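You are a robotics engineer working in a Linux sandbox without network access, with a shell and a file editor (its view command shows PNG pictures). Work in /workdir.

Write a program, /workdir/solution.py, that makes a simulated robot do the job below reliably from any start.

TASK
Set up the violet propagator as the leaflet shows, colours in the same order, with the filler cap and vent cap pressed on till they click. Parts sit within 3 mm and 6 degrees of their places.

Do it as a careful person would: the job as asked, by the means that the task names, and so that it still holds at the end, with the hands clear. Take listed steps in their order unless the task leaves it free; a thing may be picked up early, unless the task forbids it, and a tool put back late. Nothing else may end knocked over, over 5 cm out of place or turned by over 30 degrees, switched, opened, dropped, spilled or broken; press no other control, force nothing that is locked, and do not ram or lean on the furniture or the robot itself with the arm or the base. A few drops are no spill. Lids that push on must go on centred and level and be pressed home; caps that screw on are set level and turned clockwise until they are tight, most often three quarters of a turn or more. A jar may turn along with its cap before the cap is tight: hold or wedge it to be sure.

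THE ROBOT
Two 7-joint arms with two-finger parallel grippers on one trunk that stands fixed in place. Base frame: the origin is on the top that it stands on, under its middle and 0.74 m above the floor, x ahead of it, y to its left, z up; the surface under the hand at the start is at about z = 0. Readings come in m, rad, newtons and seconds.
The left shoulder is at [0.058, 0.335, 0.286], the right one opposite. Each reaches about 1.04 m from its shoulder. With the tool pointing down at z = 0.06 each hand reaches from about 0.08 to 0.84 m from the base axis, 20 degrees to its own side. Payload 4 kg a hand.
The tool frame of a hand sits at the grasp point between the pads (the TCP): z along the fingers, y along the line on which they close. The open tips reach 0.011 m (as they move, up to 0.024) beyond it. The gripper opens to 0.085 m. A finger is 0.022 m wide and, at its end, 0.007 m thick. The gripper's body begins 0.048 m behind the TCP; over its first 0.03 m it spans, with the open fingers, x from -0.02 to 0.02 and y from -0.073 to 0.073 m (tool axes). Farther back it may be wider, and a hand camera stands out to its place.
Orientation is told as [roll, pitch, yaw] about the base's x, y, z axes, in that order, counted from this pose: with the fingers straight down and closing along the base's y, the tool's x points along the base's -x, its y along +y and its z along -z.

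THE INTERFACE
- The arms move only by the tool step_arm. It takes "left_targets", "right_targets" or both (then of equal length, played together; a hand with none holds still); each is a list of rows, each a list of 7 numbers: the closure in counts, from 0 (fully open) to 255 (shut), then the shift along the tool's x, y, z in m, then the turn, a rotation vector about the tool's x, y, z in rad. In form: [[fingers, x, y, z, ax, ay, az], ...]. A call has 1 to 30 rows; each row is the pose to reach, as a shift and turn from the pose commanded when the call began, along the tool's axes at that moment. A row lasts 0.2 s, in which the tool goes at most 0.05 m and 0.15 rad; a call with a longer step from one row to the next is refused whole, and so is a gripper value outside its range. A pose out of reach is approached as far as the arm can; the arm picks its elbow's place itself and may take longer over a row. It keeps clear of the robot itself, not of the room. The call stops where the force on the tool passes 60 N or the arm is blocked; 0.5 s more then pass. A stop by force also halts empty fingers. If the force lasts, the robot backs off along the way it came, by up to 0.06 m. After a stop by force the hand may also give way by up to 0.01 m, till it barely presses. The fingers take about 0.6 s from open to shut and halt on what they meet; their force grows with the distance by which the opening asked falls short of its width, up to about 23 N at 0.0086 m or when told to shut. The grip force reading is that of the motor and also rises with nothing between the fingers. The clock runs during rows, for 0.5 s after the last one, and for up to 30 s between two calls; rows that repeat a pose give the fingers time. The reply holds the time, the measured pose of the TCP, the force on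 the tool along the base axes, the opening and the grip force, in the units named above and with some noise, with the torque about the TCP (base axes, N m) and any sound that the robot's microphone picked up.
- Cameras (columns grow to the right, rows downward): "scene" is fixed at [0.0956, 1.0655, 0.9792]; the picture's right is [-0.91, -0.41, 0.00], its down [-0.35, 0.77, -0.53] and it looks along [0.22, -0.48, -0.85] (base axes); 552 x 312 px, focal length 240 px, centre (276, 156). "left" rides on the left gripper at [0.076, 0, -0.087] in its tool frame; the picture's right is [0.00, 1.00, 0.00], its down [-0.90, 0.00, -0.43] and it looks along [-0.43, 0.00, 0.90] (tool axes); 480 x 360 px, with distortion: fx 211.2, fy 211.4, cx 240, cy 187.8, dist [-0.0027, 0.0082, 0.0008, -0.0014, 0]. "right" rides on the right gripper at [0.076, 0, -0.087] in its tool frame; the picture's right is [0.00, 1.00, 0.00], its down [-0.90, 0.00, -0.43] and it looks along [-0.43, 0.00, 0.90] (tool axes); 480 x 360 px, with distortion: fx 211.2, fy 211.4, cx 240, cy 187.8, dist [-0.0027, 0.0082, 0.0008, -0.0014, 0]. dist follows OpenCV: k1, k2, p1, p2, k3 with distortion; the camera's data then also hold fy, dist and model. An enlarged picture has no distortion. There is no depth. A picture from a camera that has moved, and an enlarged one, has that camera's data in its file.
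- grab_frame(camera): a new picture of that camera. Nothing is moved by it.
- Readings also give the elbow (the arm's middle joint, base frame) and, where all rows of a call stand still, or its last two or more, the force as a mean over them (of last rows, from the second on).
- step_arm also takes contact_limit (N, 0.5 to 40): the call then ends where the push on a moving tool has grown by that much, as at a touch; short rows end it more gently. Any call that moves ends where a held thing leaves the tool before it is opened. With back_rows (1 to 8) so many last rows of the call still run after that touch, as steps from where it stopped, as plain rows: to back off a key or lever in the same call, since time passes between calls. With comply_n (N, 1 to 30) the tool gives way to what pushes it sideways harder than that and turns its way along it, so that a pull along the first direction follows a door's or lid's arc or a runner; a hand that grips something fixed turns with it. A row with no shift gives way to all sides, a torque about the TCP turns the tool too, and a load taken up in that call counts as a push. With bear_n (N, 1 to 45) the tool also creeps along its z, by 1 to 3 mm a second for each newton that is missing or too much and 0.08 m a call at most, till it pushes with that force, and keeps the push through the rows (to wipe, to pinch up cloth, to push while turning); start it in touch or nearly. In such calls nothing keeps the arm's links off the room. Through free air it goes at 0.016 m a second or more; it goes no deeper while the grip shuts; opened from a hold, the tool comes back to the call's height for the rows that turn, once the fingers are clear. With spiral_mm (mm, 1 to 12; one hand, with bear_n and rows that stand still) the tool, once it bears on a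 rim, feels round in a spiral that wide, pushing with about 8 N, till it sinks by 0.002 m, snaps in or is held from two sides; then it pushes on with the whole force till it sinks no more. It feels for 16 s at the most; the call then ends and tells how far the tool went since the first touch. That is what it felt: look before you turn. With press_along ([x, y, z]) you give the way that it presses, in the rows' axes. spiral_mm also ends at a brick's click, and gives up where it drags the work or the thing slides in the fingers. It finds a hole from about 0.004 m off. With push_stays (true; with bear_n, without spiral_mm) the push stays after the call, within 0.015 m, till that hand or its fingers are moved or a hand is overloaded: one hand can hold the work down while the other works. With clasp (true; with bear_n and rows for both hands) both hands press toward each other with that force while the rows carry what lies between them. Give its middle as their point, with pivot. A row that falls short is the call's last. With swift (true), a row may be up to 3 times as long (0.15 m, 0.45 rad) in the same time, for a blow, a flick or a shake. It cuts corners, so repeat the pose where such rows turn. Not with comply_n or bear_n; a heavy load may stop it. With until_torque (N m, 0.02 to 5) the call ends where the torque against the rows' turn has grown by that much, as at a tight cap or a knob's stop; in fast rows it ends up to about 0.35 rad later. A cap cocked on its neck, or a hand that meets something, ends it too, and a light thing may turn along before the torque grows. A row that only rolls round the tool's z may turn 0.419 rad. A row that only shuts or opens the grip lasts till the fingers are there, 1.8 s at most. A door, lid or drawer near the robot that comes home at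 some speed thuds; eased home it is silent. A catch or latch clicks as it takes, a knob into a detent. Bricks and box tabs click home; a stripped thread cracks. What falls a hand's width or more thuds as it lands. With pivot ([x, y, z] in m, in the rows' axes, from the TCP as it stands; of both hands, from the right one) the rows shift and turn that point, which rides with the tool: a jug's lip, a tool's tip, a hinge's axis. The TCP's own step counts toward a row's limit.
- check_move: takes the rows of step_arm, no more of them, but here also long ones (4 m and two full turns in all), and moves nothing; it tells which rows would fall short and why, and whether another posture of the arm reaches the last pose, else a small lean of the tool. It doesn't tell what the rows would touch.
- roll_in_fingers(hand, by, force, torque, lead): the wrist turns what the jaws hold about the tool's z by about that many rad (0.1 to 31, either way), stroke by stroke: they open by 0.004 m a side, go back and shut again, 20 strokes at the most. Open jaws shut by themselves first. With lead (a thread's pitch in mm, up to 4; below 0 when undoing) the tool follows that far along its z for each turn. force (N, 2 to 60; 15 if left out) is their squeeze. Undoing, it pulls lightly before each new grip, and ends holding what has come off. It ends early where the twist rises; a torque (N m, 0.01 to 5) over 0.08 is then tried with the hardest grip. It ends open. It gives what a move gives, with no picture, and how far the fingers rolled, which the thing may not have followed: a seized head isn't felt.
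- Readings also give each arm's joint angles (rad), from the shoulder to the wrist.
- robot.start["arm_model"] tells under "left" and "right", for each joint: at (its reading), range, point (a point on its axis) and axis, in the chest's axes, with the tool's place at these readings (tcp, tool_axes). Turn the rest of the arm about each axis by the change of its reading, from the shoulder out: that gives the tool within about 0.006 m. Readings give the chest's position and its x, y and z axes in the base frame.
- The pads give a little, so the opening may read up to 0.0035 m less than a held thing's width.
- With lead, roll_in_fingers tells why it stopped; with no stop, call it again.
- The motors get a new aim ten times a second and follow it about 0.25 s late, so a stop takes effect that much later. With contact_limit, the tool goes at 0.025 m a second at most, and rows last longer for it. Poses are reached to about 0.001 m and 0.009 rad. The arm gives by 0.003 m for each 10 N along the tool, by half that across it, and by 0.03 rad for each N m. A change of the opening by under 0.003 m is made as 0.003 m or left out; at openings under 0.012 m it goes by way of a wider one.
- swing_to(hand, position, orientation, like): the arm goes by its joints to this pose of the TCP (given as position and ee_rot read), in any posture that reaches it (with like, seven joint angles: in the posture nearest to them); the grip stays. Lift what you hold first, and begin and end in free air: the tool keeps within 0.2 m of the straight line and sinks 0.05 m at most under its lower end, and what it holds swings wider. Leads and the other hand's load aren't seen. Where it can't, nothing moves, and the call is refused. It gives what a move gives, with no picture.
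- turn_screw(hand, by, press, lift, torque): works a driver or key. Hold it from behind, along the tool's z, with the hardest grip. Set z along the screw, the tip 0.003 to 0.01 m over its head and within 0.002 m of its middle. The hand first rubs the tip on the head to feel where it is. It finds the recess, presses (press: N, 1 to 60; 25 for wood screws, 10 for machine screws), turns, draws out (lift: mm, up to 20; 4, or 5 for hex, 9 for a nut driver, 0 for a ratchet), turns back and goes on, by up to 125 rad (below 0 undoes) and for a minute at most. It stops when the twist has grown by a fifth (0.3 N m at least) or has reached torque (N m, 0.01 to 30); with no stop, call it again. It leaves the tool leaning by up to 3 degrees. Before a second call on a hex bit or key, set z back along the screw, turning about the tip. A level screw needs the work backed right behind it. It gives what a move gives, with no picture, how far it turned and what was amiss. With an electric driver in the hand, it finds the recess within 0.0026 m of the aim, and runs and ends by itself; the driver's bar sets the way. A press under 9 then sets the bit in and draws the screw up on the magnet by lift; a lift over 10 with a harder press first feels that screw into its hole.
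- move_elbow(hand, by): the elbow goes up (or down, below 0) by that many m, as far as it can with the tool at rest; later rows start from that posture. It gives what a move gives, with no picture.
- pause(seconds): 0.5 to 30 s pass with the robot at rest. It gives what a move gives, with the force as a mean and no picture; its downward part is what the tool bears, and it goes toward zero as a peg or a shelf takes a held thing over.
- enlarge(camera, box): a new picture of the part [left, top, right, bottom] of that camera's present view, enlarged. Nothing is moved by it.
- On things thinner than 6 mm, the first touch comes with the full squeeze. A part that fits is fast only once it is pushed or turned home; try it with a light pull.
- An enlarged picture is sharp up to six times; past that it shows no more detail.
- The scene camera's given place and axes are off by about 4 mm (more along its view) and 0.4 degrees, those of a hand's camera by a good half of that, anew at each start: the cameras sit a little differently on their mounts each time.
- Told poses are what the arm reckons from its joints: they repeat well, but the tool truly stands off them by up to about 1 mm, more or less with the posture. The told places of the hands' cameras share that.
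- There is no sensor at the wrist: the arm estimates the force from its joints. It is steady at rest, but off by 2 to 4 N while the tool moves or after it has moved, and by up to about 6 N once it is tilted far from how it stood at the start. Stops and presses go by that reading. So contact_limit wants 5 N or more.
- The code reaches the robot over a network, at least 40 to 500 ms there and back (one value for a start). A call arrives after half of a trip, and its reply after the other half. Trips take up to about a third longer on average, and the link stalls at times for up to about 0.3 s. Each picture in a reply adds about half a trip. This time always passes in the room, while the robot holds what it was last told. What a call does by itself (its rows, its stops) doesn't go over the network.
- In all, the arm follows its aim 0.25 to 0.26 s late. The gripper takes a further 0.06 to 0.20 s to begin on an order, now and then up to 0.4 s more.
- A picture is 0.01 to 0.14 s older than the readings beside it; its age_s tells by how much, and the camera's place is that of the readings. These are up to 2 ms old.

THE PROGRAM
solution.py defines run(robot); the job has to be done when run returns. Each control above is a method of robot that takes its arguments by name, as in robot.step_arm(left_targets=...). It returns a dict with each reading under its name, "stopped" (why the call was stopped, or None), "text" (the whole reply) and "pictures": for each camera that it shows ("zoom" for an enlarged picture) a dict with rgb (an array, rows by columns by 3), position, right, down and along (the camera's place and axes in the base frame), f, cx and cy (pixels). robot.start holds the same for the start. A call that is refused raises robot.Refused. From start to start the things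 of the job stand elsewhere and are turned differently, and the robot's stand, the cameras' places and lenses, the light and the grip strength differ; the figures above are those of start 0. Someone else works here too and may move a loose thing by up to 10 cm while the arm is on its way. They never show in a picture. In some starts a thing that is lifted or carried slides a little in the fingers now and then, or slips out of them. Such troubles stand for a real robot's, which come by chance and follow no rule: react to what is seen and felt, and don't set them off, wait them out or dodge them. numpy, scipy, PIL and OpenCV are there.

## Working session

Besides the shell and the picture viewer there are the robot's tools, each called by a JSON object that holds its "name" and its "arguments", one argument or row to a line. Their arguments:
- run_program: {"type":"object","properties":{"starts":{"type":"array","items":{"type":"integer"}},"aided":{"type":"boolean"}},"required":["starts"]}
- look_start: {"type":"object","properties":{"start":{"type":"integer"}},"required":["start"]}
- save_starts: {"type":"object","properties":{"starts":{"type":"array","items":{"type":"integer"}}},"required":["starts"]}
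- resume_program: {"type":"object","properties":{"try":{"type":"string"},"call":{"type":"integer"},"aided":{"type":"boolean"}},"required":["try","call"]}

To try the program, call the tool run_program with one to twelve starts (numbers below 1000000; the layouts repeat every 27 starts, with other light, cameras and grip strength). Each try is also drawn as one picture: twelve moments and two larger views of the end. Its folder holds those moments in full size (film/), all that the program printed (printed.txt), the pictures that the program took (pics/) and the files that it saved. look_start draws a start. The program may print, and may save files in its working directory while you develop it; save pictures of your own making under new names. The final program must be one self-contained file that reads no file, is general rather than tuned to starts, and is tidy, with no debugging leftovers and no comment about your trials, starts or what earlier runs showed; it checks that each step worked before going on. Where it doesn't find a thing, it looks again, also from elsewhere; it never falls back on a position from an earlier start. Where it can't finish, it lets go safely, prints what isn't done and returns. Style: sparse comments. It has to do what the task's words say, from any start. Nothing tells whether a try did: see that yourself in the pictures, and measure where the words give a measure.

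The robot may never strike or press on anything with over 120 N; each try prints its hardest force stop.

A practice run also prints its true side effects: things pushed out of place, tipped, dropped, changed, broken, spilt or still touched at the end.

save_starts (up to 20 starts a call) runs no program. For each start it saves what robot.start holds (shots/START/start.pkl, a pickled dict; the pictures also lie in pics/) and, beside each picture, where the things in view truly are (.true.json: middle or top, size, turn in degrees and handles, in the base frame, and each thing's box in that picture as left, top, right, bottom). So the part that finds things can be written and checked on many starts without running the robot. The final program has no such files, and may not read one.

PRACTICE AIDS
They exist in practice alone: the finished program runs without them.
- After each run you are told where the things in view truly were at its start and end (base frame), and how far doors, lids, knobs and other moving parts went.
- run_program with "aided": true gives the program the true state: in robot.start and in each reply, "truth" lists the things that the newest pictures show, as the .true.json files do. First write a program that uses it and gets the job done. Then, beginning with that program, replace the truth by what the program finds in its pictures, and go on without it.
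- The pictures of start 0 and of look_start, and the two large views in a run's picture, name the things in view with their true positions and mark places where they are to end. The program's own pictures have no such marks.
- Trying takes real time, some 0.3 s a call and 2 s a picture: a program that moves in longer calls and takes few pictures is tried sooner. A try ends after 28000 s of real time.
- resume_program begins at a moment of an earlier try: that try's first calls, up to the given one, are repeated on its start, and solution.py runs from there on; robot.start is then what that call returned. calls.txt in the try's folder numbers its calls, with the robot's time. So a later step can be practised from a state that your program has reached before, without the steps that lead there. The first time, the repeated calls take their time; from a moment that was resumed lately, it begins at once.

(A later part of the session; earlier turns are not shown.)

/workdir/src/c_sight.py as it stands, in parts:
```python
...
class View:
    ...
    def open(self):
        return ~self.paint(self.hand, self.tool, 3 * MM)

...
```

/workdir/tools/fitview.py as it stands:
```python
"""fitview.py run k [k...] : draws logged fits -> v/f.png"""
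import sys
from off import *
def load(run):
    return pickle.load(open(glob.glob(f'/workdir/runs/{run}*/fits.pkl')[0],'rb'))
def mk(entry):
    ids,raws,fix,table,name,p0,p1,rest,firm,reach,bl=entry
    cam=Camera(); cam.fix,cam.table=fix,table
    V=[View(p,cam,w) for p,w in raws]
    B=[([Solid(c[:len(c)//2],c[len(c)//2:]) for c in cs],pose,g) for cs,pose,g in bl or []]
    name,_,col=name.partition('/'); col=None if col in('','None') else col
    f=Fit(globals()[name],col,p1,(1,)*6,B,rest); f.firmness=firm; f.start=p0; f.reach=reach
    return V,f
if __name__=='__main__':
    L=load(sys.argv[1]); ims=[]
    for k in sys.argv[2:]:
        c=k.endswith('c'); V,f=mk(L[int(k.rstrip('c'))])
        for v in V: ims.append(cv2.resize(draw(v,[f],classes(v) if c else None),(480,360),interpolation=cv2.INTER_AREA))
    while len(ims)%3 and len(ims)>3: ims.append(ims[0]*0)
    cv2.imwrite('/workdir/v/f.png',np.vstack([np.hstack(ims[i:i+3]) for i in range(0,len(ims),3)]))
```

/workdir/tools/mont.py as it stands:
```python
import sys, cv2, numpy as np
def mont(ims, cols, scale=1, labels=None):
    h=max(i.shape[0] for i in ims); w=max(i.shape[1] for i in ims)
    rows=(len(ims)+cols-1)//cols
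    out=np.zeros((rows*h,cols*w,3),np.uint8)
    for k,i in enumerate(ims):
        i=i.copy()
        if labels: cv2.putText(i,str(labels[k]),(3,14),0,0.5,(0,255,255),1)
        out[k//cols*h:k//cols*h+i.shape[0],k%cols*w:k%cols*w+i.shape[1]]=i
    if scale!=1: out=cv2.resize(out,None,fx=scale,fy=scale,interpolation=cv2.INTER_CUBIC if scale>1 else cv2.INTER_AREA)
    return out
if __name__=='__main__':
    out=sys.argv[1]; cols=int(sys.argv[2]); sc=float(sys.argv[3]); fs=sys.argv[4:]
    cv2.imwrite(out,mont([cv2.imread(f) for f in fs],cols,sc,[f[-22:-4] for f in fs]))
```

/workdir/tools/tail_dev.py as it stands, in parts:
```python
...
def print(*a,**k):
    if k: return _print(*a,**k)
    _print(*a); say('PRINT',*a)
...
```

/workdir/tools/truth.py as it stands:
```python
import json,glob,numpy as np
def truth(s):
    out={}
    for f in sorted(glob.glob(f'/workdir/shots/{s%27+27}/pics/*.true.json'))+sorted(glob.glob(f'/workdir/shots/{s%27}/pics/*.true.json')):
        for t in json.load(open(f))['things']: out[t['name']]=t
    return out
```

```bash
cd /workdir; grep -n "PLAN dome" runs/017_start4/log.txt; sed -n '/PLAN dome/,$p' runs/017_start4/log.txt | cut -c1-200 | head -120
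```

```text
152: 286  439.5 PLAN dome ('left', 'yaw -103', 'tilt 17') 0.2s
 286  439.5 PLAN dome ('left', 'yaw -103', 'tilt 17') 0.2s
 292  448.7   fit#84 dome sup 0.67 col 1.00 at [170.6,1087.,-0.1] 167.0 chg [-1.2,-2.2,-0.1][-0.3,0.2,0.2] 
 292  448.7   fit#85 dome sup 0.75 col 1.00 at [170.1,1086.7,0.] 167.1 chg [2.2,-1.8,0.][-0.2,-0.1,-0.9] 
 292  448.7   fit#86 dome sup 0.67 col 1.00 at [170.6,1087.,-0.1] 167.0 chg [-0.5,-0.4,-0.2][-0.1,0.2,-0.] 
 294  452.6     l step_arm {'contact_limit': 8} moved [-0.5,1.1,-28.6] z 103.3 F [0.4,0.4,-0.1] w 54.1 
 297  456.2   fit#87 dome sup 0.69 col 1.00 at [169.7,1085.8,32.5] 167.3 chg [0.8,1.4,-2.2][-0.3,-0.7,0.2] 
 297  456.2 STATE after take dome
 302  464.0   fit#88 trough sup 0.60 col 1.00 at [306.5,646.2,0.2] -89.8 chg [1.3,0.4,0.2][0.,0.,-0.4] 
 303  464.0   fit#89 dome sup 0.77 col 1.00 at [306.6,648.8,111.5] 90.3 chg [0.9,-0.4,2.6][0.1,-0.4,-0.1]  seat [-2.6,0.1,70.3][-0.9,-0.2,-179.9]
 303  464.0   fit#90 trough sup 0.58 col 1.00 at [306.7,646.2,0.2] -89.9 chg [0.,0.2,0.][-0.,-0.,-0.] 
 305  467.3   fit#91 dome sup 0.78 col 1.00 at [307.3,645.7,53.7] 90.2 chg [-0.8,-0.2,0.2][-0.3,-0.3,-0.1]  seat [0.5,0.6,12.5][-0.2,0.4,-180.]
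 305  467.3   fit#92 trough sup 0.74 col 1.00 at [306.6,647.8,-0.1] -89.8 chg [-1.6,-0.,-0.3][-0.,0.,0.] 
 307  468.6   fit#93 dome sup 0.77 col 1.00 at [306.8,648.9,50.3] 90.2 chg [0.7,-0.2,-0.4][0.,0.3,-0.]  seat [-1.1,0.2,9.4][0.3,0.4,-180.]
 307  468.6   fit#94 trough sup 0.77 col 1.00 at [306.,647.8,0.] -89.8 chg [-0.1,-0.7,0.1][0.,-0.,-0.] 
 308  471.0     l step_arm {'contact_limit': 6} moved [0.8,0.,-3.3] z 149.9 F [0.9,-0.1,-1.4] w 32.6 TOUCH7
 308  471.0   LEFT 5.9 of 9.2 dome
 310  472.1   fit#95 dome sup 0.69 col 1.00 at [305.4,647.4,54.] 89.7 chg [-0.1,2.2,1.7][0.5,-0.6,-0.4]  seat [0.4,-0.6,13.][0.,0.5,179.5]
 310  472.1   fit#96 trough sup 0.53 col 1.00 at [306.1,648.8,-0.] -89.8 chg [-1.,0.1,-0.1][0.,0.,0.] 
 312  473.3   fit#97 dome sup 0.70 col 1.00 at [305.8,648.3,51.3] 90.2 chg [-1.5,-0.2,0.3][-0.2,-0.6,-0.]  seat [0.6,-0.3,10.3][1.6,-0.2,180.]
 312  473.3   fit#98 trough sup 0.53 col 1.00 at [305.9,649.3,0.1] -89.7 chg [-0.4,-0.2,0.1][-0.,-0.,0.1] 
 314  474.5   fit#99 dome sup 0.69 col 1.00 at [305.8,648.4,53.9] 90.1 chg [-0.2,0.3,0.5][0.1,0.1,-0.1]  seat [0.9,-0.1,12.9][-0.4,0.2,179.9]
 314  474.5   fit#100 trough sup 0.74 col 1.00 at [305.3,649.6,-0.] -89.8 chg [-0.4,-0.6,-0.1][0.,0.,-0.] 
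 316  475.7   fit#101 dome sup 0.67 col 1.00 at [304.,651.3,49.3] 90.6 chg [0.6,1.,-1.5][0.3,-0.3,0.4]  seat [-1.6,-1.3,8.3][-1.2,-0.6,-179.6]
 316  475.7   fit#102 trough sup 0.54 col 1.00 at [305.5,648.7,0.] -89.7 chg [0.9,0.2,0.][0.,-0.,0.1] 
 318  476.9   fit#103 dome sup 0.67 col 1.00 at [305.3,649.5,53.] 90.7 chg [0.1,0.2,0.4][0.1,-0.1,-0.]  seat [-0.7,-0.2,12.][0.2,-0.,-179.6]
 318  476.9   fit#104 trough sup 0.49 col 1.00 at [304.7,649.2,0.] -89.7 chg [-0.5,-0.8,0.][-0.,0.,0.] 
 319  479.5     l step_arm {'contact_limit': 6} moved [0.3,0.2,-4.7] z 150.0 F [0.1,-0.3,-0.6] w 32.6 TOUCH8
 319  479.5   LEFT 7.3 of 12.0 dome
 321  480.4   fit#105 dome sup 0.70 col 1.00 at [303.9,647.,48.1] 90.3 chg [-0.3,1.5,-3.9][0.4,0.3,-0.]  seat [2.2,-0.9,7.1][1.4,-0.9,-180.]
 321  480.4   fit#106 trough sup 0.60 col 1.00 at [302.7,649.8,-0.1] -89.7 chg [-0.6,-2.,-0.2][0.,0.,-0.] 
 323  481.7   fit#107 dome sup 0.69 col 1.00 at [304.1,651.,50.6] 90.3 chg [-0.3,-0.,-3.7][0.,0.2,-0.1]  seat [-1.2,1.5,9.7][0.2,-0.2,180.]
 323  481.7   fit#108 trough sup 0.66 col 1.00 at [303.1,650.3,0.2] -89.7 chg [-0.4,0.4,0.3][-0.,-0.,-0.] 
 324  485.0     l step_arm {'contact_limit': 6} moved [-0.6,0.2,-9.6] z 150.5 F [-0.3,-0.1,-0.4] w 32.6 TOUCH11
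 324  485.0   LEFT -0.1 of 9.5 dome
 327  487.7   fit#109 dome sup 0.68 col 1.00 at [304.1,651.4,41.5] 90.5 chg [1.2,-1.,0.3][-0.2,1.,0.1]  seat [-1.2,1.,0.3][1.6,0.3,-179.9]
 327  487.7 STATE after set_in dome
 327  487.7 PLAN vent cap ('left', 'yaw -98', 'tilt 0') 1.1s
 331  494.6   fit#110 vent cap sup 0.83 col 0.85 at [11.3,656.1,0.4] 157.7 chg [-0.5,-0.7,0.7][0.,-0.1,0.4] 
 333  497.7     l step_arm {'contact_limit': 8} moved [0.3,1.4,-21.8] z 25.6 F [0.7,1.2,0.4] w 57.6 
 336  500.8   fit#111 vent cap sup 0.86 col 0.84 at [12.,655.8,36.1] 157.6 chg [-0.3,0.5,0.6][-0.,0.1,-0.2] 
 336  500.8 STATE after take vent cap
 340  505.2   fit#112 dome sup 0.50 col 1.00 at [306.3,654.7,41.4] 90.7 chg [4.4,-3.3,0.2][0.,-0.,0.4]  seat [-4.4,3.3,0.2][-0.,-0.,-179.6]
 340  505.2   fit#113 dome sup 0.32 col 1.00 at [70.5,682.,41.] 91.7 chg [-0.1,-1.2,41.][-0.1,0.,-2.3] 
 340  505.2   fit#114 dome sup 0.32 col 1.00 at [70.6,682.,41.] 91.8 chg [-0.,-0.1,0.][-0.,-0.,0.] 
 341  505.2   fit#115 vent cap sup 0.77 col 0.87 at [302.5,651.3,158.1] 120.7 chg [-0.,0.1,-0.1][0.2,-0.,0.2]  seat [-3.2,3.9,29.7][0.5,0.1,30.]
 341  505.2   fit#116 dome sup 0.57 col 1.00 at [306.3,654.5,41.2] 90.7 chg [-0.1,0.1,-0.2][0.,0.,-0.]  seat [0.1,-0.1,-0.2][-0.,0.,180.]
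 343  507.6   fit#117 vent cap sup 0.75 col 0.88 at [307.1,654.,141.4] 120.3 chg [0.1,-0.1,0.2][-0.1,-0.1,0.1]  seat [-0.6,-0.8,13.2][-0.3,-0.,29.7]
 343  507.6   fit#118 dome sup 0.73 col 1.00 at [306.,654.4,41.4] 90.7 chg [-0.2,0.3,0.2][-0.1,-0.,0.]  seat [0.2,-0.3,0.2][-0.,0.1,-180.]
 345  508.9   fit#119 vent cap sup 0.74 col 0.88 at [305.8,654.3,139.3] 121.0 chg [-0.,0.,-0.][0.,0.,0.1]  seat [-0.,0.1,10.9][-0.3,-0.,30.2]
 345  508.9   fit#120 dome sup 0.63 col 1.00 at [306.,653.9,41.6] 90.7 chg [-0.5,0.,0.1][0.,-0.,0.]  seat [0.5,-0.,0.1][-0.,-0.,-180.]
 346  511.6     l step_arm {'contact_limit': 6} moved [0.4,0.2,-3.7] z 160.1 F [0.3,0.4,0.2] w 37.8 TOUCH9
 346  511.6   LEFT 7.0 of 10.7 vent cap
 348  512.7   fit#121 vent cap sup 0.73 col 0.88 at [305.9,654.5,140.4] 120.9 chg [-0.,-0.,0.][-0.,-0.,-0.]  seat [0.6,-0.,11.8][-0.3,-0.,30.2]
 348  512.7   fit#122 dome sup 0.62 col 1.00 at [305.9,653.6,41.4] 90.8 chg [-0.2,0.,-0.2][0.,-0.,0.]  seat [0.2,-0.,-0.2][-0.,-0.,-180.]
 350  513.9   fit#123 vent cap sup 0.74 col 0.88 at [305.,653.3,142.2] 121.1 chg [-0.,0.1,-0.][0.,0.1,0.2]  seat [-0.3,0.9,13.8][0.4,0.,30.3]
 350  513.9   fit#124 dome sup 0.65 col 1.00 at [305.9,653.4,41.4] 90.8 chg [-0.2,0.,0.][0.,-0.,0.]  seat [0.2,-0.,0.][-0.,-0.,-180.]
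 352  515.1   fit#125 vent cap sup 0.78 col 0.88 at [306.7,653.9,139.1] 120.6 chg [0.,-0.,0.][0.,0.1,-0.1]  seat [0.5,-0.9,10.6][-0.3,0.1,29.7]
 352  515.1   fit#126 dome sup 0.59 col 1.00 at [306.,653.4,41.5] 90.9 chg [-0.,-0.1,0.1][0.,-0.,0.]  seat [0.,0.1,0.1][-0.,-0.1,-180.]
 353  517.6     l step_arm {'contact_limit': 6} moved [-0.3,-0.3,-4.1] z 159.9 F [0.6,0.7,0.7] w 37.8 TOUCH8
 353  517.6   LEFT 6.5 of 10.6 vent cap
 355  518.6   fit#127 vent cap sup 0.75 col 0.88 at [306.4,654.1,141.] 120.6 chg [0.,-0.,0.][-0.,-0.2,0.1]  seat [0.7,-0.4,12.5][-0.3,0.,29.7]
 355  518.6   fit#128 dome sup 0.68 col 1.00 at [305.8,654.3,41.3] 90.9 chg [0.9,0.1,-0.2][-0.,0.,0.]  seat [-0.9,-0.1,-0.2][0.,0.,-180.]
 357  519.9   fit#129 vent cap sup 0.75 col 0.88 at [305.5,653.6,139.6] 121.1 chg [-0.,0.,-0.][0.,0.1,0.]  seat [-0.6,0.3,11.3][0.,0.4,30.3]
 357  519.9   fit#130 dome sup 0.61 col 1.00 at [305.9,654.1,41.5] 90.9 chg [-0.2,-0.1,0.2][0.,-0.,0.]  seat [0.2,0.1,0.2][-0.,-0.,-180.]
 358  522.4     l step_arm {'contact_limit': 6} moved [-0.5,0.4,-4.6] z 159.8 F [0.4,-0.2,2.3] w 37.8 TOUCH7
 358  522.4   LEFT 6.5 of 11.1 vent cap
 360  523.4   fit#131 vent cap sup 0.75 col 0.87 at [304.6,653.3,141.6] 121.4 chg [0.,-0.,0.][-0.,-0.1,0.2]  seat [-0.7,1.2,13.][0.1,0.3,30.5]
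 360  523.4   fit#132 dome sup 0.67 col 1.00 at [305.,653.6,41.5] 91.0 chg [-0.4,1.,-0.][-0.,0.,0.]  seat [0.4,-1.,-0.][0.,0.,-180.]
 362  524.6   fit#133 vent cap sup 0.76 col 0.88 at [306.1,654.2,139.4] 121.0 chg [-0.,0.1,-0.1][0.,0.,0.1]  seat [0.6,-1.3,10.9][0.2,-0.3,30.]
 362  524.6   fit#134 dome sup 0.56 col 1.00 at [305.4,653.,41.5] 91.0 chg [-0.6,-0.5,-0.][0.1,-0.,0.]  seat [0.6,0.5,-0.][-0.,-0.1,-180.]
 364  525.8   fit#135 vent cap sup 0.76 col 0.87 at [306.5,652.7,141.3] 121.2 chg [0.,-0.1,0.1][-0.1,-0.,0.2]  seat [-0.3,-1.1,12.8][-0.2,0.1,30.2]
 364  525.8   fit#136 dome sup 0.66 col 1.00 at [305.5,652.8,41.3] 91.0 chg [-0.3,-0.1,-0.2][-0.,0.,0.]  seat [0.3,0.1,-0.2][0.,0.,-180.]
 365  528.6     l step_arm {'contact_limit': 6} moved [-0.2,0.6,-6.4] z 160.0 F [0.8,-1.,2.2] w 37.8 TOUCH9
 365  528.6   LEFT 6.6 of 13.0 vent cap
 367  529.6   fit#137 vent cap sup 0.76 col 0.88 at [306.4,653.2,140.8] 121.2 chg [-0.,0.,-0.][0.,0.,0.1]  seat [0.4,-0.9,12.5][-0.2,0.1,30.2]
 367  529.6   fit#138 dome sup 0.53 col 1.00 at [305.7,652.4,41.3] 91.0 chg [-0.3,-0.2,-0.][0.,0.,0.]  seat [0.3,0.2,-0.][0.,-0.,-180.]
 369  530.8   fit#139 vent cap sup 0.75 col 0.88 at [306.,652.8,139.2] 121.2 chg [-0.,-0.,0.][-0.,0.,-0.1]  seat [0.4,-0.4,10.9][-0.2,0.1,30.2]
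 369  530.8   fit#140 dome sup 0.69 col 1.00 at [305.7,650.8,41.4] 91.0 chg [-1.7,-0.,0.1][-0.,-0.,-0.]  seat [1.7,0.,0.1][0.,-0.,180.]
 371  532.0   fit#141 vent cap sup 0.72 col 0.87 at [305.4,651.8,141.3] 120.8 chg [0.,0.1,-0.1][0.1,-0.1,0.1]  seat [1.,0.3,12.9][0.1,-0.3,29.8]
 371  532.0   fit#142 dome sup 0.63 col 1.00 at [305.8,650.2,41.3] 91.0 chg [-0.6,-0.1,-0.1][-0.,0.,-0.]  seat [0.6,0.1,-0.1][-0.,-0.,180.]
 372  535.0     l step_arm {'contact_limit': 6} moved [0.4,0.2,-6.4] z 159.8 F [0.1,-0.7,1.1] w 37.8 TOUCH10
 372  535.0   LEFT 6.6 of 13.0 vent cap
 374  536.1   fit#143 vent cap sup 0.75 col 0.87 at [305.2,651.6,141.2] 120.9 chg [0.,-0.1,0.1][-0.1,-0.,0.1]  seat [1.4,0.6,12.9][0.3,-0.2,29.9]
 374  536.1   fit#144 dome sup 0.74 col 1.00 at [305.1,649.2,41.3] 91.0 chg [-0.9,0.8,-0.][0.,-0.,-0.]  seat [0.9,-0.8,-0.][0.,0.,180.]
 376  537.4   fit#145 vent cap sup 0.76 col 0.88 at [305.6,648.7,138.6] 121.0 chg [-0.,0.,-0.][0.,0.,0.1]  seat [-0.5,-0.5,10.3][-0.,0.2,30.]
 376  537.4   fit#146 dome sup 0.55 col 1.00 at [306.3,650.3,40.4] 91.0 chg [1.,-1.3,-0.9][-0.1,-0.,0.]  seat [-1.,1.3,-0.9][-0.,0.1,-180.]
 378  538.6   fit#147 vent cap sup 0.77 col 0.87 at [306.4,649.1,140.7] 121.2 chg [-0.,0.,-0.1][0.,-0.,0.2]  seat [-1.1,-0.2,13.3][0.1,-0.4,30.1]
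 378  538.6   fit#148 dome sup 0.66 col 1.00 at [306.3,650.4,40.7] 91.0 chg [0.2,0.,0.3][0.,-0.,0.]  seat [-0.2,-0.,0.3][-0.,-0.,-180.]
 379  540.9     l step_arm {'contact_limit': 6} moved [-0.5,0.8,-3.2] z 162.3 F [0.7,0.6,-0.6] w 37.8 TOUCH7
 379  540.9   LEFT 9.8 of 13.0 vent cap
 380  541.8 PRINT the vent cap does not go in
 384  544.0   fit#149 dome sup 0.67 col 1.00 at [305.7,650.6,40.8] 90.4 chg [0.2,0.6,0.1][-0.,-0.,-0.6]  seat [-0.2,-0.6,0.1][0.,-0.,179.4]
 384  544.0   fit#150 dome sup 0.35 col 1.00 at [72.6,682.2,41.] 90.5 chg [-0.,-0.2,41.][-0.1,0.,-3.5] 
 384  544.0   fit#151 dome sup 0.36 col 1.00 at [72.6,682.2,41.] 90.5 chg [-0.,0.,-0.][0.,-0.,-0.] 
 385  544.0   fit#152 vent cap sup 0.75 col 0.87 at [306.9,651.2,157.2] 121.4 chg [-0.,0.1,-0.1][0.1,0.1,0.2]  seat [0.7,-1.3,29.4][-0.,0.2,30.9]
 385  544.0   fit#153 dome sup 0.73 col 1.00 at [305.6,650.5,40.7] 90.4 chg [-0.1,0.1,-0.1][0.,0.,0.]  seat [0.1,-0.1,-0.1][0.1,-0.,-180.]
 387  546.4   fit#154 vent cap sup 0.72 col 0.86 at [304.6,649.9,141.5] 120.4 chg [0.,-0.,0.1][-0.,-0.1,0.]  seat [-0.6,1.,13.8][0.2,-0.3,29.9]
 387  546.4   fit#155 dome sup 0.79 col 1.00 at [305.5,650.3,40.9] 90.5 chg [-0.2,0.2,0.2][-0.,0.,0.]  seat [0.2,-0.2,0.2][0.,0.,-180.]
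 389  547.6   fit#156 vent cap sup 0.76 col 0.87 at [305.7,650.5,138.5] 120.4 chg [-0.,-0.,-0.][-0.,0.1,0.1]  seat [0.1,-0.2,10.6][-0.2,0.1,29.9]
 389  547.6   fit#157 dome sup 0.82 col 1.00 at [305.6,650.,40.8] 90.5 chg [-0.3,-0.1,-0.1][-0.,0.,0.]  seat [0.3,0.1,-0.1][0.,0.,-180.]
 390  551.3     l step_arm {'contact_limit': 6} moved [-0.3,0.1,-9.6] z 153.7 F [1.,-0.4,0.8] w 37.8 TOUCH13
 390  551.3   LEFT 1.1 of 10.7 vent cap
 391  555.3     l step_arm {'contact_limit': 30} moved [1.3,0.7,-6.3] z 147.4 F [-2.7,-3.2,27.] w 37.8  heard: snap
 394  558.5   fit#158 vent cap sup 0.79 col 0.88 at [305.9,650.8,127.5] 120.4 chg [0.5,-0.7,-0.2][0.2,-0.2,-0.]  seat [0.7,-0.3,-0.2][0.2,-0.2,30.]
 394  558.5 STATE after set_in vent cap
```

```bash
cd /workdir/tools; python3 pic.py 017_start4 89r 91r 87r 112r
```

```text
(no output)
```

View /workdir/v/f.png

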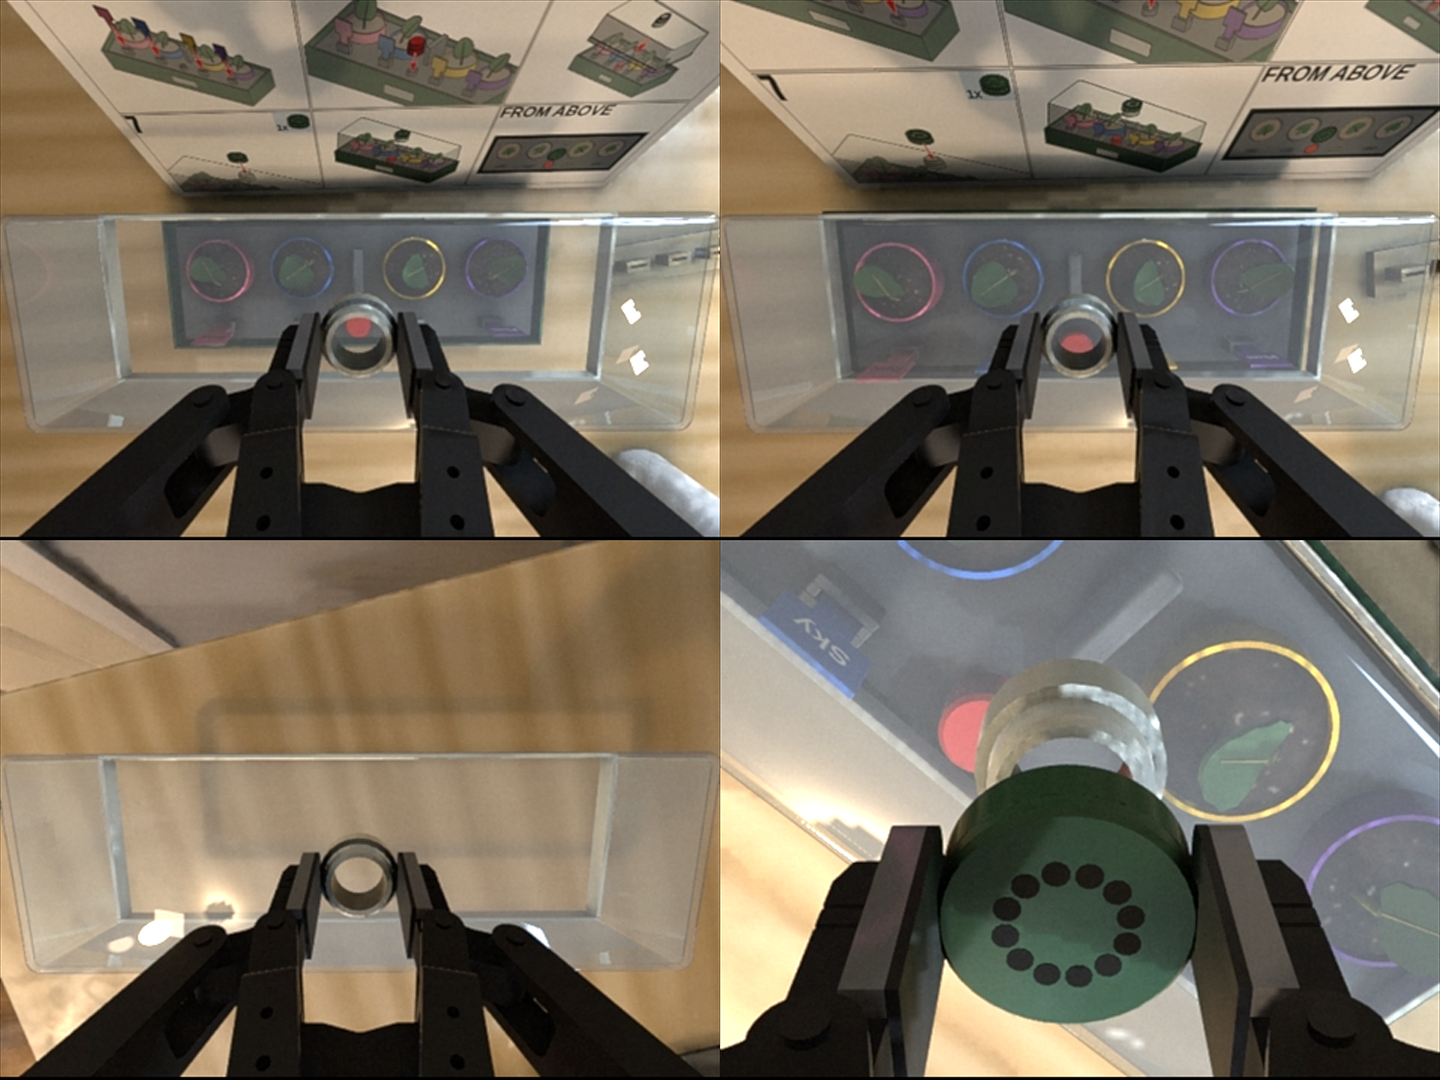

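```bash
cd /workdir; sed -n '/PLAN yellow label/,/PLAN purple label/p' runs/017_start6/log.txt | cut -c1-190 | grep -v "holder sup" | head -40
```

```text
 211  297.3 PLAN yellow label ('left', 'yaw 63', 'tilt 0') 0.1s
 215  301.8   fit#66 yellow label sup 0.85 col 0.64 at [373.1,-183.,8.] 65.2 chg [-6.8,2.3,1.1][-0.,-1.4,2.6] 
 217  304.6     l step_arm {'contact_limit': 8} moved [-2.9,0.6,-27.6] z 58.7 F [-0.3,-0.4,1.2] w 22.0 
 220  307.6   fit#67 yellow label sup 0.92 col 0.21 at [371.9,-182.8,43.6] 65.4 chg [0.2,-1.,0.2][-0.2,-0.,0.1] 
 220  307.6 STATE after take yellow label
 225  312.0   fit#69 yellow label sup 0.11 col 0.00 at [424.,244.2,80.1] 93.9 chg [0.9,-0.,0.4][-0.,-0.1,0.]  seat [1.6,1.4,35.3][0.3,0.2,0.2]
 227  314.0   fit#71 yellow label sup 0.76 col 0.00 at [425.,243.3,62.4] 93.8 chg [-0.,0.4,0.4][0.1,0.1,0.1]  seat [0.3,0.6,18.1][-0.,0.1,0.1]
 229  315.0   fit#73 yellow label sup 0.73 col 0.36 at [425.2,240.8,57.1] 93.6 chg [-1.7,0.5,-0.7][0.6,0.1,-0.2]  seat [-2.1,0.6,12.8][0.6,0.2,-0.1]
 231  316.0   fit#75 yellow label sup 0.70 col 0.29 at [425.,242.1,62.1] 93.8 chg [-0.6,0.9,-0.1][0.3,0.,0.2]  seat [-1.,0.8,18.][0.4,-0.1,0.1]
 232  318.3     l step_arm {'contact_limit': 6} moved [0.8,0.8,-5.6] z 107.3 F [-0.2,0.1,0.5] w 2.0 TOUCH7
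 232  318.3   LEFT 12.2 of 17.8 yellow label
 234  319.0   fit#77 yellow label sup 0.79 col 0.00 at [424.9,244.7,62.6] 94.0 chg [1.8,0.2,1.2][-0.1,-0.2,0.2]  seat [1.7,0.6,18.3][0.3,-0.2,0.3]
 236  320.0   fit#79 yellow label sup 0.69 col 0.19 at [424.9,240.5,58.] 93.6 chg [-2.,0.8,-0.8][0.3,0.1,-0.1]  seat [-2.6,0.9,13.7][0.3,-0.,-0.1]
 238  321.0   fit#81 yellow label sup 0.62 col 0.32 at [427.5,243.4,61.4] 92.9 chg [-0.1,-1.9,0.][-0.4,0.,-0.6]  seat [-0.1,-1.9,17.2][-0.8,0.2,-0.7]
 240  322.0   fit#83 yellow label sup 0.75 col 0.41 at [425.8,240.8,57.2] 93.6 chg [-2.2,-0.1,-1.7][-0.9,-0.4,-0.2]  seat [-2.,-0.2,12.8][-0.6,-0.5,-0.1]
 241  324.1     l step_arm {'contact_limit': 6} moved [0.1,1.,-2.] z 107.3 F [-0.8,1.6,0.2] w 2.0 TOUCH6
 241  324.1   LEFT 11.0 of 13.0 yellow label
 243  325.0   fit#85 yellow label sup 0.86 col 0.27 at [426.,239.3,60.2] 93.4 chg [-1.9,-0.,-0.9][0.1,0.2,-0.2]  seat [-3.9,0.,15.9][-0.6,-0.2,-0.3]
 245  326.1   fit#87 yellow label sup 0.59 col 0.27 at [425.8,244.,62.8] 93.6 chg [1.4,-0.5,0.9][-0.7,0.2,-0.3]  seat [1.,-0.,18.6][-0.8,0.2,-0.1]
 247  327.1   fit#89 yellow label sup 0.76 col 0.12 at [426.1,240.6,57.8] 93.4 chg [-2.4,-1.2,-0.8][0.3,0.2,-0.2]  seat [-2.1,-0.3,13.5][0.2,0.3,-0.3]
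 249  328.1   fit#91 yellow label sup 0.49 col 0.29 at [423.1,243.5,61.6] 94.1 chg [0.4,1.4,0.2][0.4,0.1,0.2]  seat [0.7,2.6,17.3][0.8,-0.1,0.4]
 251  329.1   fit#93 yellow label sup 0.78 col 0.27 at [426.,240.3,58.2] 93.4 chg [-2.6,0.3,-1.3][0.3,-0.1,-0.2]  seat [-2.8,-0.2,14.][-0.,0.1,-0.3]
 252  331.4     l step_arm {'contact_limit': 6} moved [-0.1,0.1,-5.2] z 106.9 F [-0.3,0.9,0.6] w 2.0 TOUCH7
 252  331.4   LEFT 8.8 of 14.0 yellow label
 254  332.4   fit#95 yellow label sup 0.78 col 0.25 at [425.8,239.4,60.3] 93.5 chg [-1.,0.,-0.4][-0.,-0.,0.]  seat [-3.4,0.2,16.][-0.1,0.1,-0.2]
 256  333.4   fit#97 yellow label sup 0.48 col 0.25 at [426.,242.9,63.2] 93.5 chg [0.7,0.2,0.6][0.1,0.2,0.1]  seat [-0.,-0.5,19.1][0.,0.3,-0.2]
 258  334.5   fit#99 yellow label sup 0.69 col 0.19 at [426.1,240.7,57.4] 93.8 chg [-2.4,0.1,-0.9][0.1,0.2,-0.2]  seat [-2.1,-0.1,13.3][0.4,0.,0.1]
 260  335.5   fit#101 yellow label sup 0.40 col 0.24 at [426.,244.9,62.9] 93.8 chg [1.5,0.2,1.3][0.3,0.4,-0.]  seat [2.,-0.2,18.8][0.2,0.2,0.1]
 261  340.7     l step_arm {'contact_limit': 6} moved [0.4,0.,-21.] z 95.1 F [0.9,0.5,0.6] w 2.0 TOUCH19
 261  340.7   LEFT -2.4 of 18.6 yellow label
 264  343.1   fit#103 yellow label sup 0.47 col 0.27 at [425.9,242.7,45.4] 93.6 chg [-0.3,0.1,1.1][0.1,0.6,-0.2]  seat [-0.3,0.1,1.1][0.1,0.6,-0.2]
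 264  343.1 STATE after set_in yellow label
 264  343.1 PLAN purple label ('left', 'yaw 65', 'tilt 0') 0.1s
```

```bash
cd /workdir/tools; python3 pic.py 017_start6 67 69 71 73r
```

```text
(no output)
```

View /workdir/v/f.png

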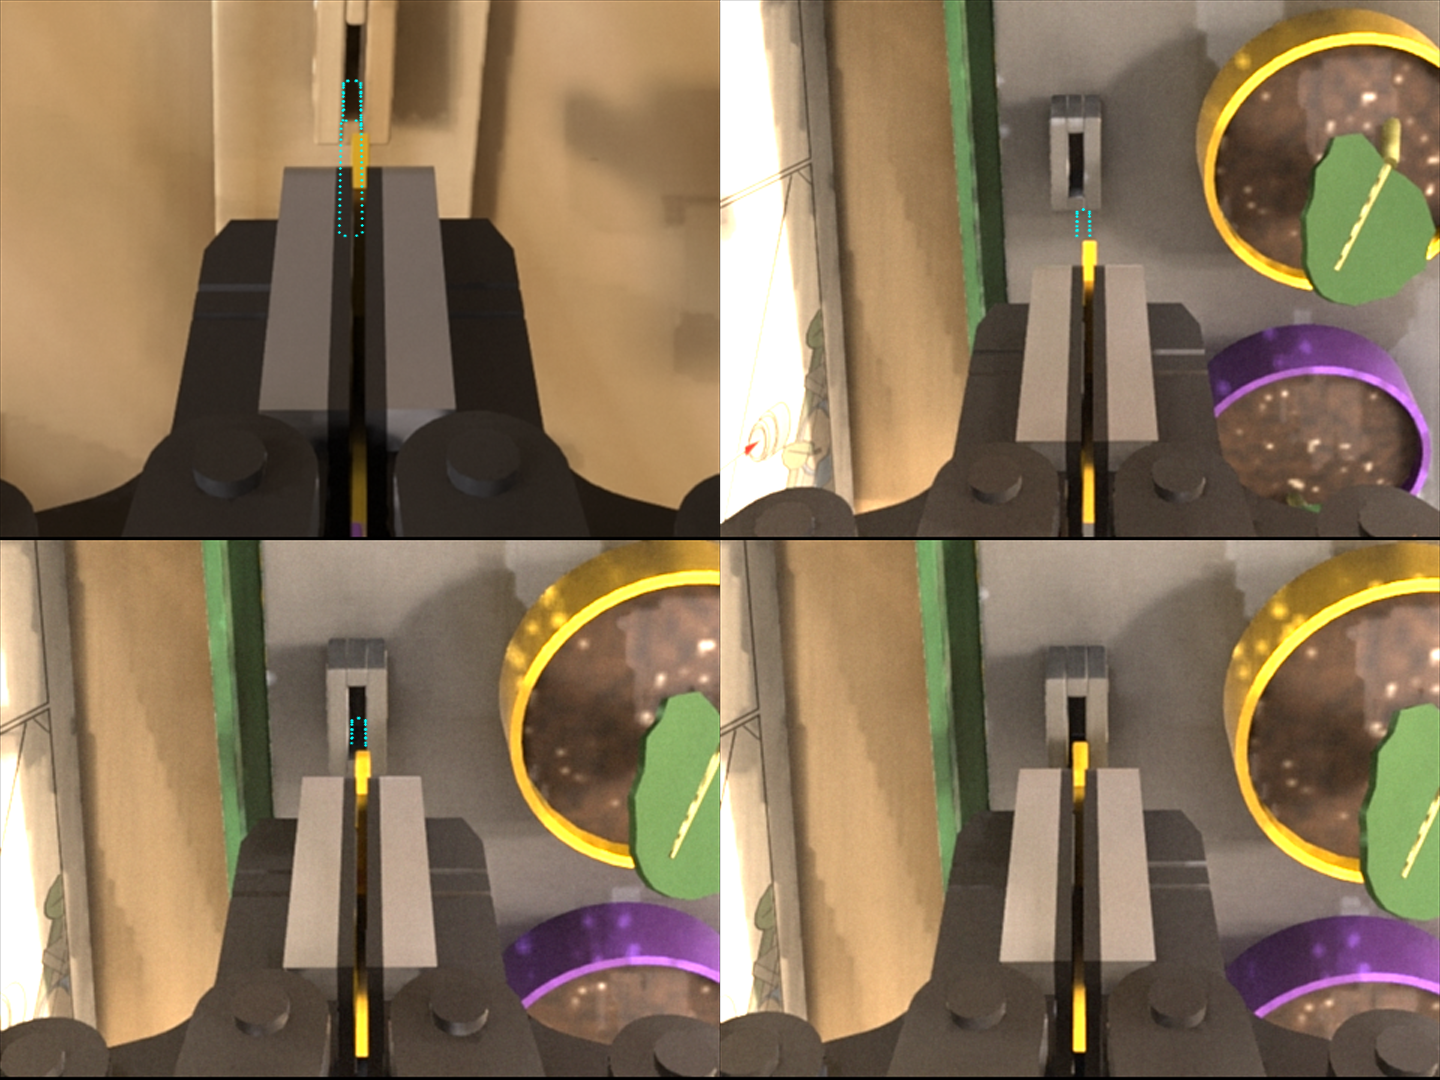

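```bash
cd /workdir/tools; grep -h "label sup" ../runs/017_start[3456]/log.txt ../runs/016_start[1234]/log.txt | grep -v seat | cut -c1-120 | awk '{print $3,$4,$7,$9,$NF}' | head -70 | paste - - ; python3 pic.py 017_start6 66 66r
```

```text
fit#50 pink 0.86 0.91 [-0.,1.3,0.][1.4,0.2,-1.2]	fit#51 pink 0.99 0.95 [0.2,-0.4,0.6][-0.2,-0.1,0.]
fit#58 blue 0.97 0.39 [-0.2,1.5,0.2][-0.1,0.,-1.2]	fit#59 blue 1.00 0.86 [0.2,-0.3,0.3][0.1,-0.4,-0.]
fit#70 yellow 0.96 0.35 [0.6,-1.2,-0.6][-0.,-0.3,0.3]	fit#71 yellow 0.98 0.91 [-0.3,-0.6,0.5][-0.4,0.1,0.1]
fit#82 purple 0.96 0.81 [-0.4,2.,-0.1][0.1,-0.1,-0.5]	fit#83 purple 0.96 0.89 [-0.,-0.5,0.4][-0.4,-0.1,-0.]
fit#44 pink 0.87 0.97 [-0.2,1.4,-0.][1.5,-0.3,-2.1]	fit#45 pink 1.00 0.91 [-0.4,-0.3,0.3][-0.3,-0.1,-0.]
fit#52 blue 0.96 0.71 [0.3,1.4,-0.4][0.6,-0.3,-0.5]	fit#53 blue 0.98 0.79 [-1.,-0.2,0.9][0.2,0.1,0.]
fit#60 yellow 0.99 0.58 [0.2,-2.2,1.3][-0.2,0.1,0.5]	fit#61 yellow 0.93 0.91 [-1.,-0.9,0.7][-1.,0.4,-0.]
fit#68 purple 0.93 0.75 [-0.8,1.,-0.8][-0.4,0.6,0.2]	fit#69 purple 0.97 0.86 [-0.4,-0.1,0.5][0.,-0.1,-0.1]
fit#44 pink 0.91 0.86 [-0.7,2.1,0.][1.5,0.1,-0.2]	fit#45 pink 0.99 0.99 [1.1,-0.2,-0.4][-0.3,-0.3,0.]
fit#52 blue 0.94 0.93 [2.5,1.2,0.2][0.5,-0.6,0.3]	fit#53 blue 1.00 0.96 [0.9,-0.,-0.3][-0.1,0.1,-0.1]
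fit#60 yellow 0.98 0.60 [-2.5,0.9,1.][-0.3,0.7,0.]	fit#61 yellow 1.00 0.93 [0.7,-0.5,-1.1][-0.6,0.,-0.2]
fit#68 purple 0.94 0.96 [3.6,2.5,0.3][0.,-0.4,0.1]	fit#69 purple 1.00 0.95 [-0.6,-0.4,0.6][-0.6,0.3,0.2]
fit#46 pink 0.85 0.94 [-0.4,0.9,0.][3.3,-0.,0.4]	fit#47 pink 0.96 0.99 [0.9,-0.1,0.3][-0.3,-0.1,0.]
fit#58 blue 0.85 0.82 [0.8,-1.,0.][-0.9,-0.5,-0.7]	fit#59 blue 0.98 0.95 [-0.3,-0.1,0.5][-0.1,0.6,0.]
fit#66 yellow 0.85 0.64 [-6.8,2.3,1.1][-0.,-1.4,2.6]	fit#67 yellow 0.92 0.21 [0.2,-1.,0.2][-0.2,-0.,0.1]
fit#104 purple 0.76 0.54 [-2.9,3.9,-2.9][1.1,2.2,-1.2]	fit#105 purple 0.59 0.86 [-1.6,2.,0.][2.1,-0.3,-3.1]
fit#106 purple 0.80 0.75 [0.4,-3.3,0.][-2.8,0.4,-8.3]	fit#107 purple 0.88 0.78 [0.3,-0.3,-0.][-0.7,0.3,-2.4]
fit#108 purple 0.64 0.87 [0.8,1.6,-0.][3.6,-0.7,-1.]	fit#109 purple 0.91 0.70 [0.2,-0.3,0.][0.1,-0.,-1.8]
fit#110 purple 0.96 0.87 [-0.8,0.1,0.3][0.2,0.1,-0.2]	fit#44 pink 0.83 0.98 [-1.,1.8,-0.][1.2,-0.5,-1.1]
fit#45 pink 0.91 0.98 [0.4,0.3,0.9][0.1,0.2,-0.]	fit#54 blue 1.00 0.92 [-0.2,0.4,-0.7][-0.7,0.6,-0.1]
fit#55 blue 0.99 0.98 [0.7,0.1,0.7][-0.4,0.2,-0.3]	fit#62 yellow 1.00 0.87 [0.5,0.,-0.2][-0.5,0.1,-0.3]
fit#63 yellow 0.98 0.96 [0.3,0.1,0.3][-0.4,-0.1,-0.3]	fit#72 purple 0.90 0.80 [-2.1,0.9,0.4][1.1,-0.2,0.7]
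fit#73 purple 1.00 0.97 [1.9,0.4,1.3][-0.1,-0.2,-0.1]	
```

View /workdir/v/f.png

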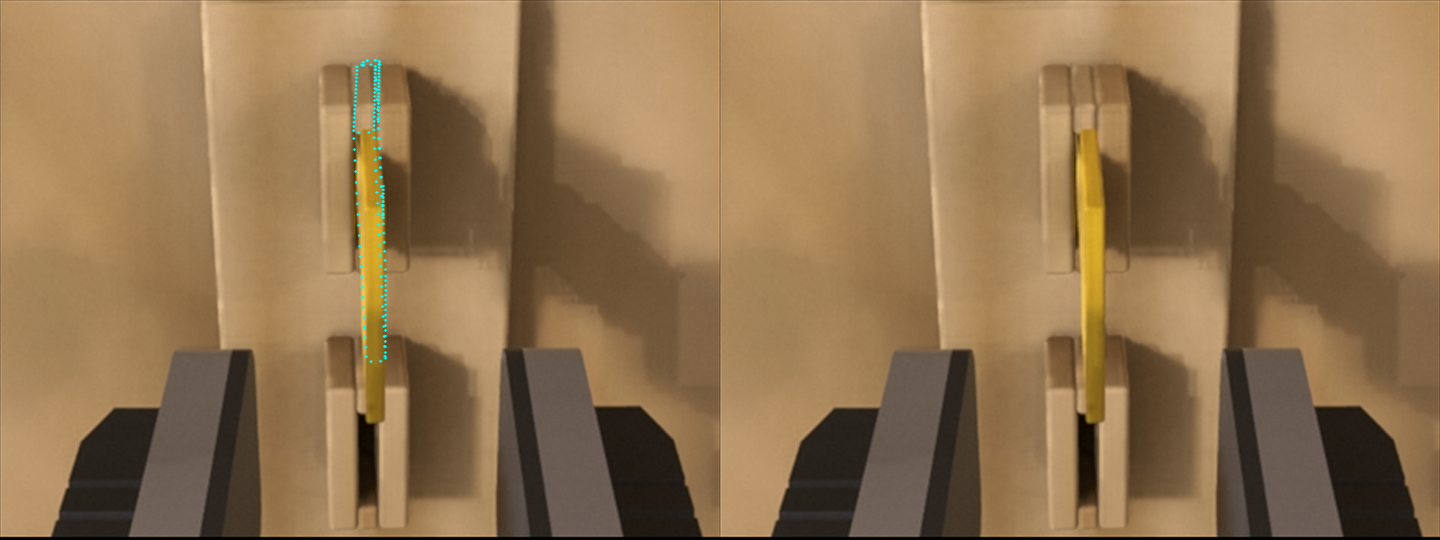

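```bash
cd /workdir/tools; cat off.py | head -40; for s in 3 4 5 6; do echo == $s; sed -n '/PLAN vent/,$p' ../runs/017_start$s/log.txt | grep -E "dome sup|LEFT|heard|PRINT|stopped" | sed -E 's/ +/ /g' | cut -c1-90 | head -7; done
```

```text
import sys,pickle,glob,os
sys.path.insert(0,'/workdir/tools')
from truth import truth
from mont import mont
for f in sorted(glob.glob('/workdir/src/[a-f]_*.py')): exec(compile(open(f).read(),f,'exec'),globals())
SURV=[0,4,7,9,12,16,21,23,24,25]
NAMES={'trough':'water trough','holder':'pot holder','dome':'clear dome','filler cap':'filler cap','vent cap':'vent cap',**{c+' pot':c+' pot' for c in ORDER},**{c+' label':c+' plant label' for c in ORDER}}
def tpose(t): return flat(*t['centre'][:2],t['foot_top_z'][0],np.radians(t['yaw']))
def survey(s): return pickle.load(open(glob.glob(f'/workdir/runs/*_start{s}/survey.pkl')[-1],'rb'))
def load_views(s):
    m,c,log=survey(s); cam=Camera(); V=[View(p,cam,OPEN) for p in log]
    g=np.mgrid[0.1:0.45:0.01,0.1:0.7:0.01].reshape(2,-1).T; cam.learn_table(V,np.c_[g,0*g[:,0]])
    return cam,V
def bgr(v,gain=None):
    a=(v.tone**2-4)[...,::-1]
    return np.clip(a*(gain or 140/np.percentile(a,75)),0,255).astype(np.uint8).copy()
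def classes(v):
    im=np.zeros(v.tone.shape,np.uint8)
    for k,c in dict(wood=(60,90,120),grey=(90,90,90),green=(0,160,0),blue=(255,60,0),purple=(200,0,130),pink=(200,150,255),red=(0,0,255),yellow=(0,255,255)).items(): im[v.colours[k]]=c
    im[~v.open]//=4
    return im
def draw(v,fits,im=None):
    im=bgr(v) if im is None else im
    for f in fits:
        d=norm(f.pose[:3,3]-v.eye)
        p,a=f.shape.edge_points(apply(inv(f.pose),v.eye),max(5*d/v.f,.5*MM)); p=apply(f.pose,p)
        p=p[v.shows(p,f.blockers)]
        for u in v.project(p): cv2.circle(im,tuple(np.round(u*16).astype(int)),11,(255,255,0),-1,cv2.LINE_AA,4)
    return im
== 3
 324 435.5 fit#112 dome sup 0.82 col 1.00 at [455.6,524.8,41.1] 88.3 chg [-6.6,-3.2,0.][-0
 325 435.5 fit#114 dome sup 0.70 col 1.00 at [455.5,524.8,40.9] 88.3 chg [0.,0.1,-0.2][0.2
 327 437.4 fit#116 dome sup 0.75 col 1.00 at [455.3,524.8,41.4] 88.3 chg [0.,0.2,0.5][0.1,
 328 439.1 LEFT 12.9 of 12.9 vent cap
 330 439.9 fit#118 dome sup 0.80 col 1.00 at [455.3,524.8,41.3] 88.3 chg [0.,-0.,-0.][0.,-
 332 440.9 fit#120 dome sup 0.83 col 1.00 at [455.4,524.8,41.2] 88.3 chg [0.,-0.1,-0.2][-0
 333 442.6 LEFT 12.6 of 12.9 vent cap
== 4
 340 505.2 fit#112 dome sup 0.50 col 1.00 at [306.3,654.7,41.4] 90.7 chg [4.4,-3.3,0.2][0.
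 340 505.2 fit#113 dome sup 0.32 col 1.00 at [70.5,682.,41.] 91.7 chg [-0.1,-1.2,41.][-0.1
 340 505.2 fit#114 dome sup 0.32 col 1.00 at [70.6,682.,41.] 91.8 chg [-0.,-0.1,0.][-0.,-0
 341 505.2 fit#116 dome sup 0.57 col 1.00 at [306.3,654.5,41.2] 90.7 chg [-0.1,0.1,-0.2][0
 343 507.6 fit#118 dome sup 0.73 col 1.00 at [306.,654.4,41.4] 90.7 chg [-0.2,0.3,0.2][-0.
 345 508.9 fit#120 dome sup 0.63 col 1.00 at [306.,653.9,41.6] 90.7 chg [-0.5,0.,0.1][0.,-
 346 511.6 LEFT 7.0 of 10.7 vent cap
== 5
 332 537.8 fit#110 dome sup 0.76 col 1.00 at [346.4,664.,41.3] 90.5 chg [0.8,-2.2,0.1][0.,
 333 537.8 fit#112 dome sup 0.73 col 1.00 at [346.4,666.4,41.2] 90.4 chg [2.3,-0.,-0.1][-0
 335 540.1 fit#114 dome sup 0.72 col 1.00 at [346.6,666.6,41.4] 90.4 chg [0.3,-0.1,0.2][0.
 336 542.2 LEFT 12.2 of 13.0 vent cap
 338 543.1 fit#116 dome sup 0.77 col 1.00 at [346.5,666.6,41.4] 90.4 chg [-0.,0.1,-0.][0.,
 340 544.4 fit#118 dome sup 0.86 col 1.00 at [346.7,667.5,41.4] 90.4 chg [0.9,-0.2,0.1][-0
 342 545.6 fit#120 dome sup 0.66 col 1.00 at [346.5,668.4,41.4] 90.4 chg [0.9,0.2,0.][-0.1
== 6
 364 477.5 fit#149 dome sup 0.70 col 1.00 at [390.6,190.9,40.7] 94.0 chg [-1.4,2.9,-0.2][0
 364 477.5 fit#150 dome sup 0.09 col 1.00 at [267.9,120.5,41.] 91.2 chg [0.1,-3.5,41.][0.,
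 364 477.5 fit#151 dome sup 0.07 col 1.00 at [268.2,120.5,41.] 91.3 chg [0.,-0.3,0.][0.,-0
 365 477.5 fit#153 dome sup 0.66 col 1.00 at [390.6,190.5,40.9] 93.9 chg [-0.3,-0.,0.2][-0
 367 479.7 fit#155 dome sup 0.65 col 1.00 at [390.6,188.8,41.2] 93.9 chg [-1.7,0.2,0.4][-0
 369 480.9 fit#157 dome sup 0.66 col 1.00 at [390.6,187.8,41.2] 93.9 chg [-1.,-0.,-0.][0.,
 370 483.2 LEFT 7.8 of 11.2 vent cap
```

```bash
cd /workdir; python3 - <<'E'
import json,glob
f=sorted(glob.glob('shots/4/pics/*left*.true.json')+glob.glob('shots/4/pics/*scene*.true.json'))[-1]
d=json.load(open(f))
print(type(d), len(d))
for t in (d if isinstance(d,list) else d.get('things',[]))[:3]: print(t)
E
cat tools/truth.py; tail -5 runs/017_start4/calls.txt | cut -c1-200
```

```text
<class 'dict'> 2
{'name': 'water trough', 'centre': [0.307, 0.647, 0.024], 'size': [0.336, 0.12, 0.048], 'yaw': -90.0, 'tilt': 0, 'foot_top_z': [0.0, 0.048], 'box': [249, 110, 353, 177]}
{'name': 'pot holder', 'centre': [0.222, 0.92, 0.034], 'size': [0.318, 0.102, 0.068], 'yaw': 3.0, 'tilt': 0, 'foot_top_z': [0.0, 0.068], 'box': [200, 151, 291, 242]}
{'name': 'pink pot', 'centre': [0.154, 0.376, 0.037], 'size': [0.052, 0.052, 0.074], 'yaw': 88.0, 'tilt': 0, 'foot_top_z': [0.0, 0.074], 'box': [386, 125, 404, 146]}
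import json,glob,numpy as np
def truth(s):
    out={}
    for f in sorted(glob.glob(f'/workdir/shots/{s%27+27}/pics/*.true.json'))+sorted(glob.glob(f'/workdir/shots/{s%27}/pics/*.true.json')):
        for t in json.load(open(f))['things']: out[t['name']]=t
    return out
392 557.0 s step_arm
393 558.5 s step_arm
394 558.6 s enlarge
395 559.9 s step_arm
396 565.6 s swing_to
```

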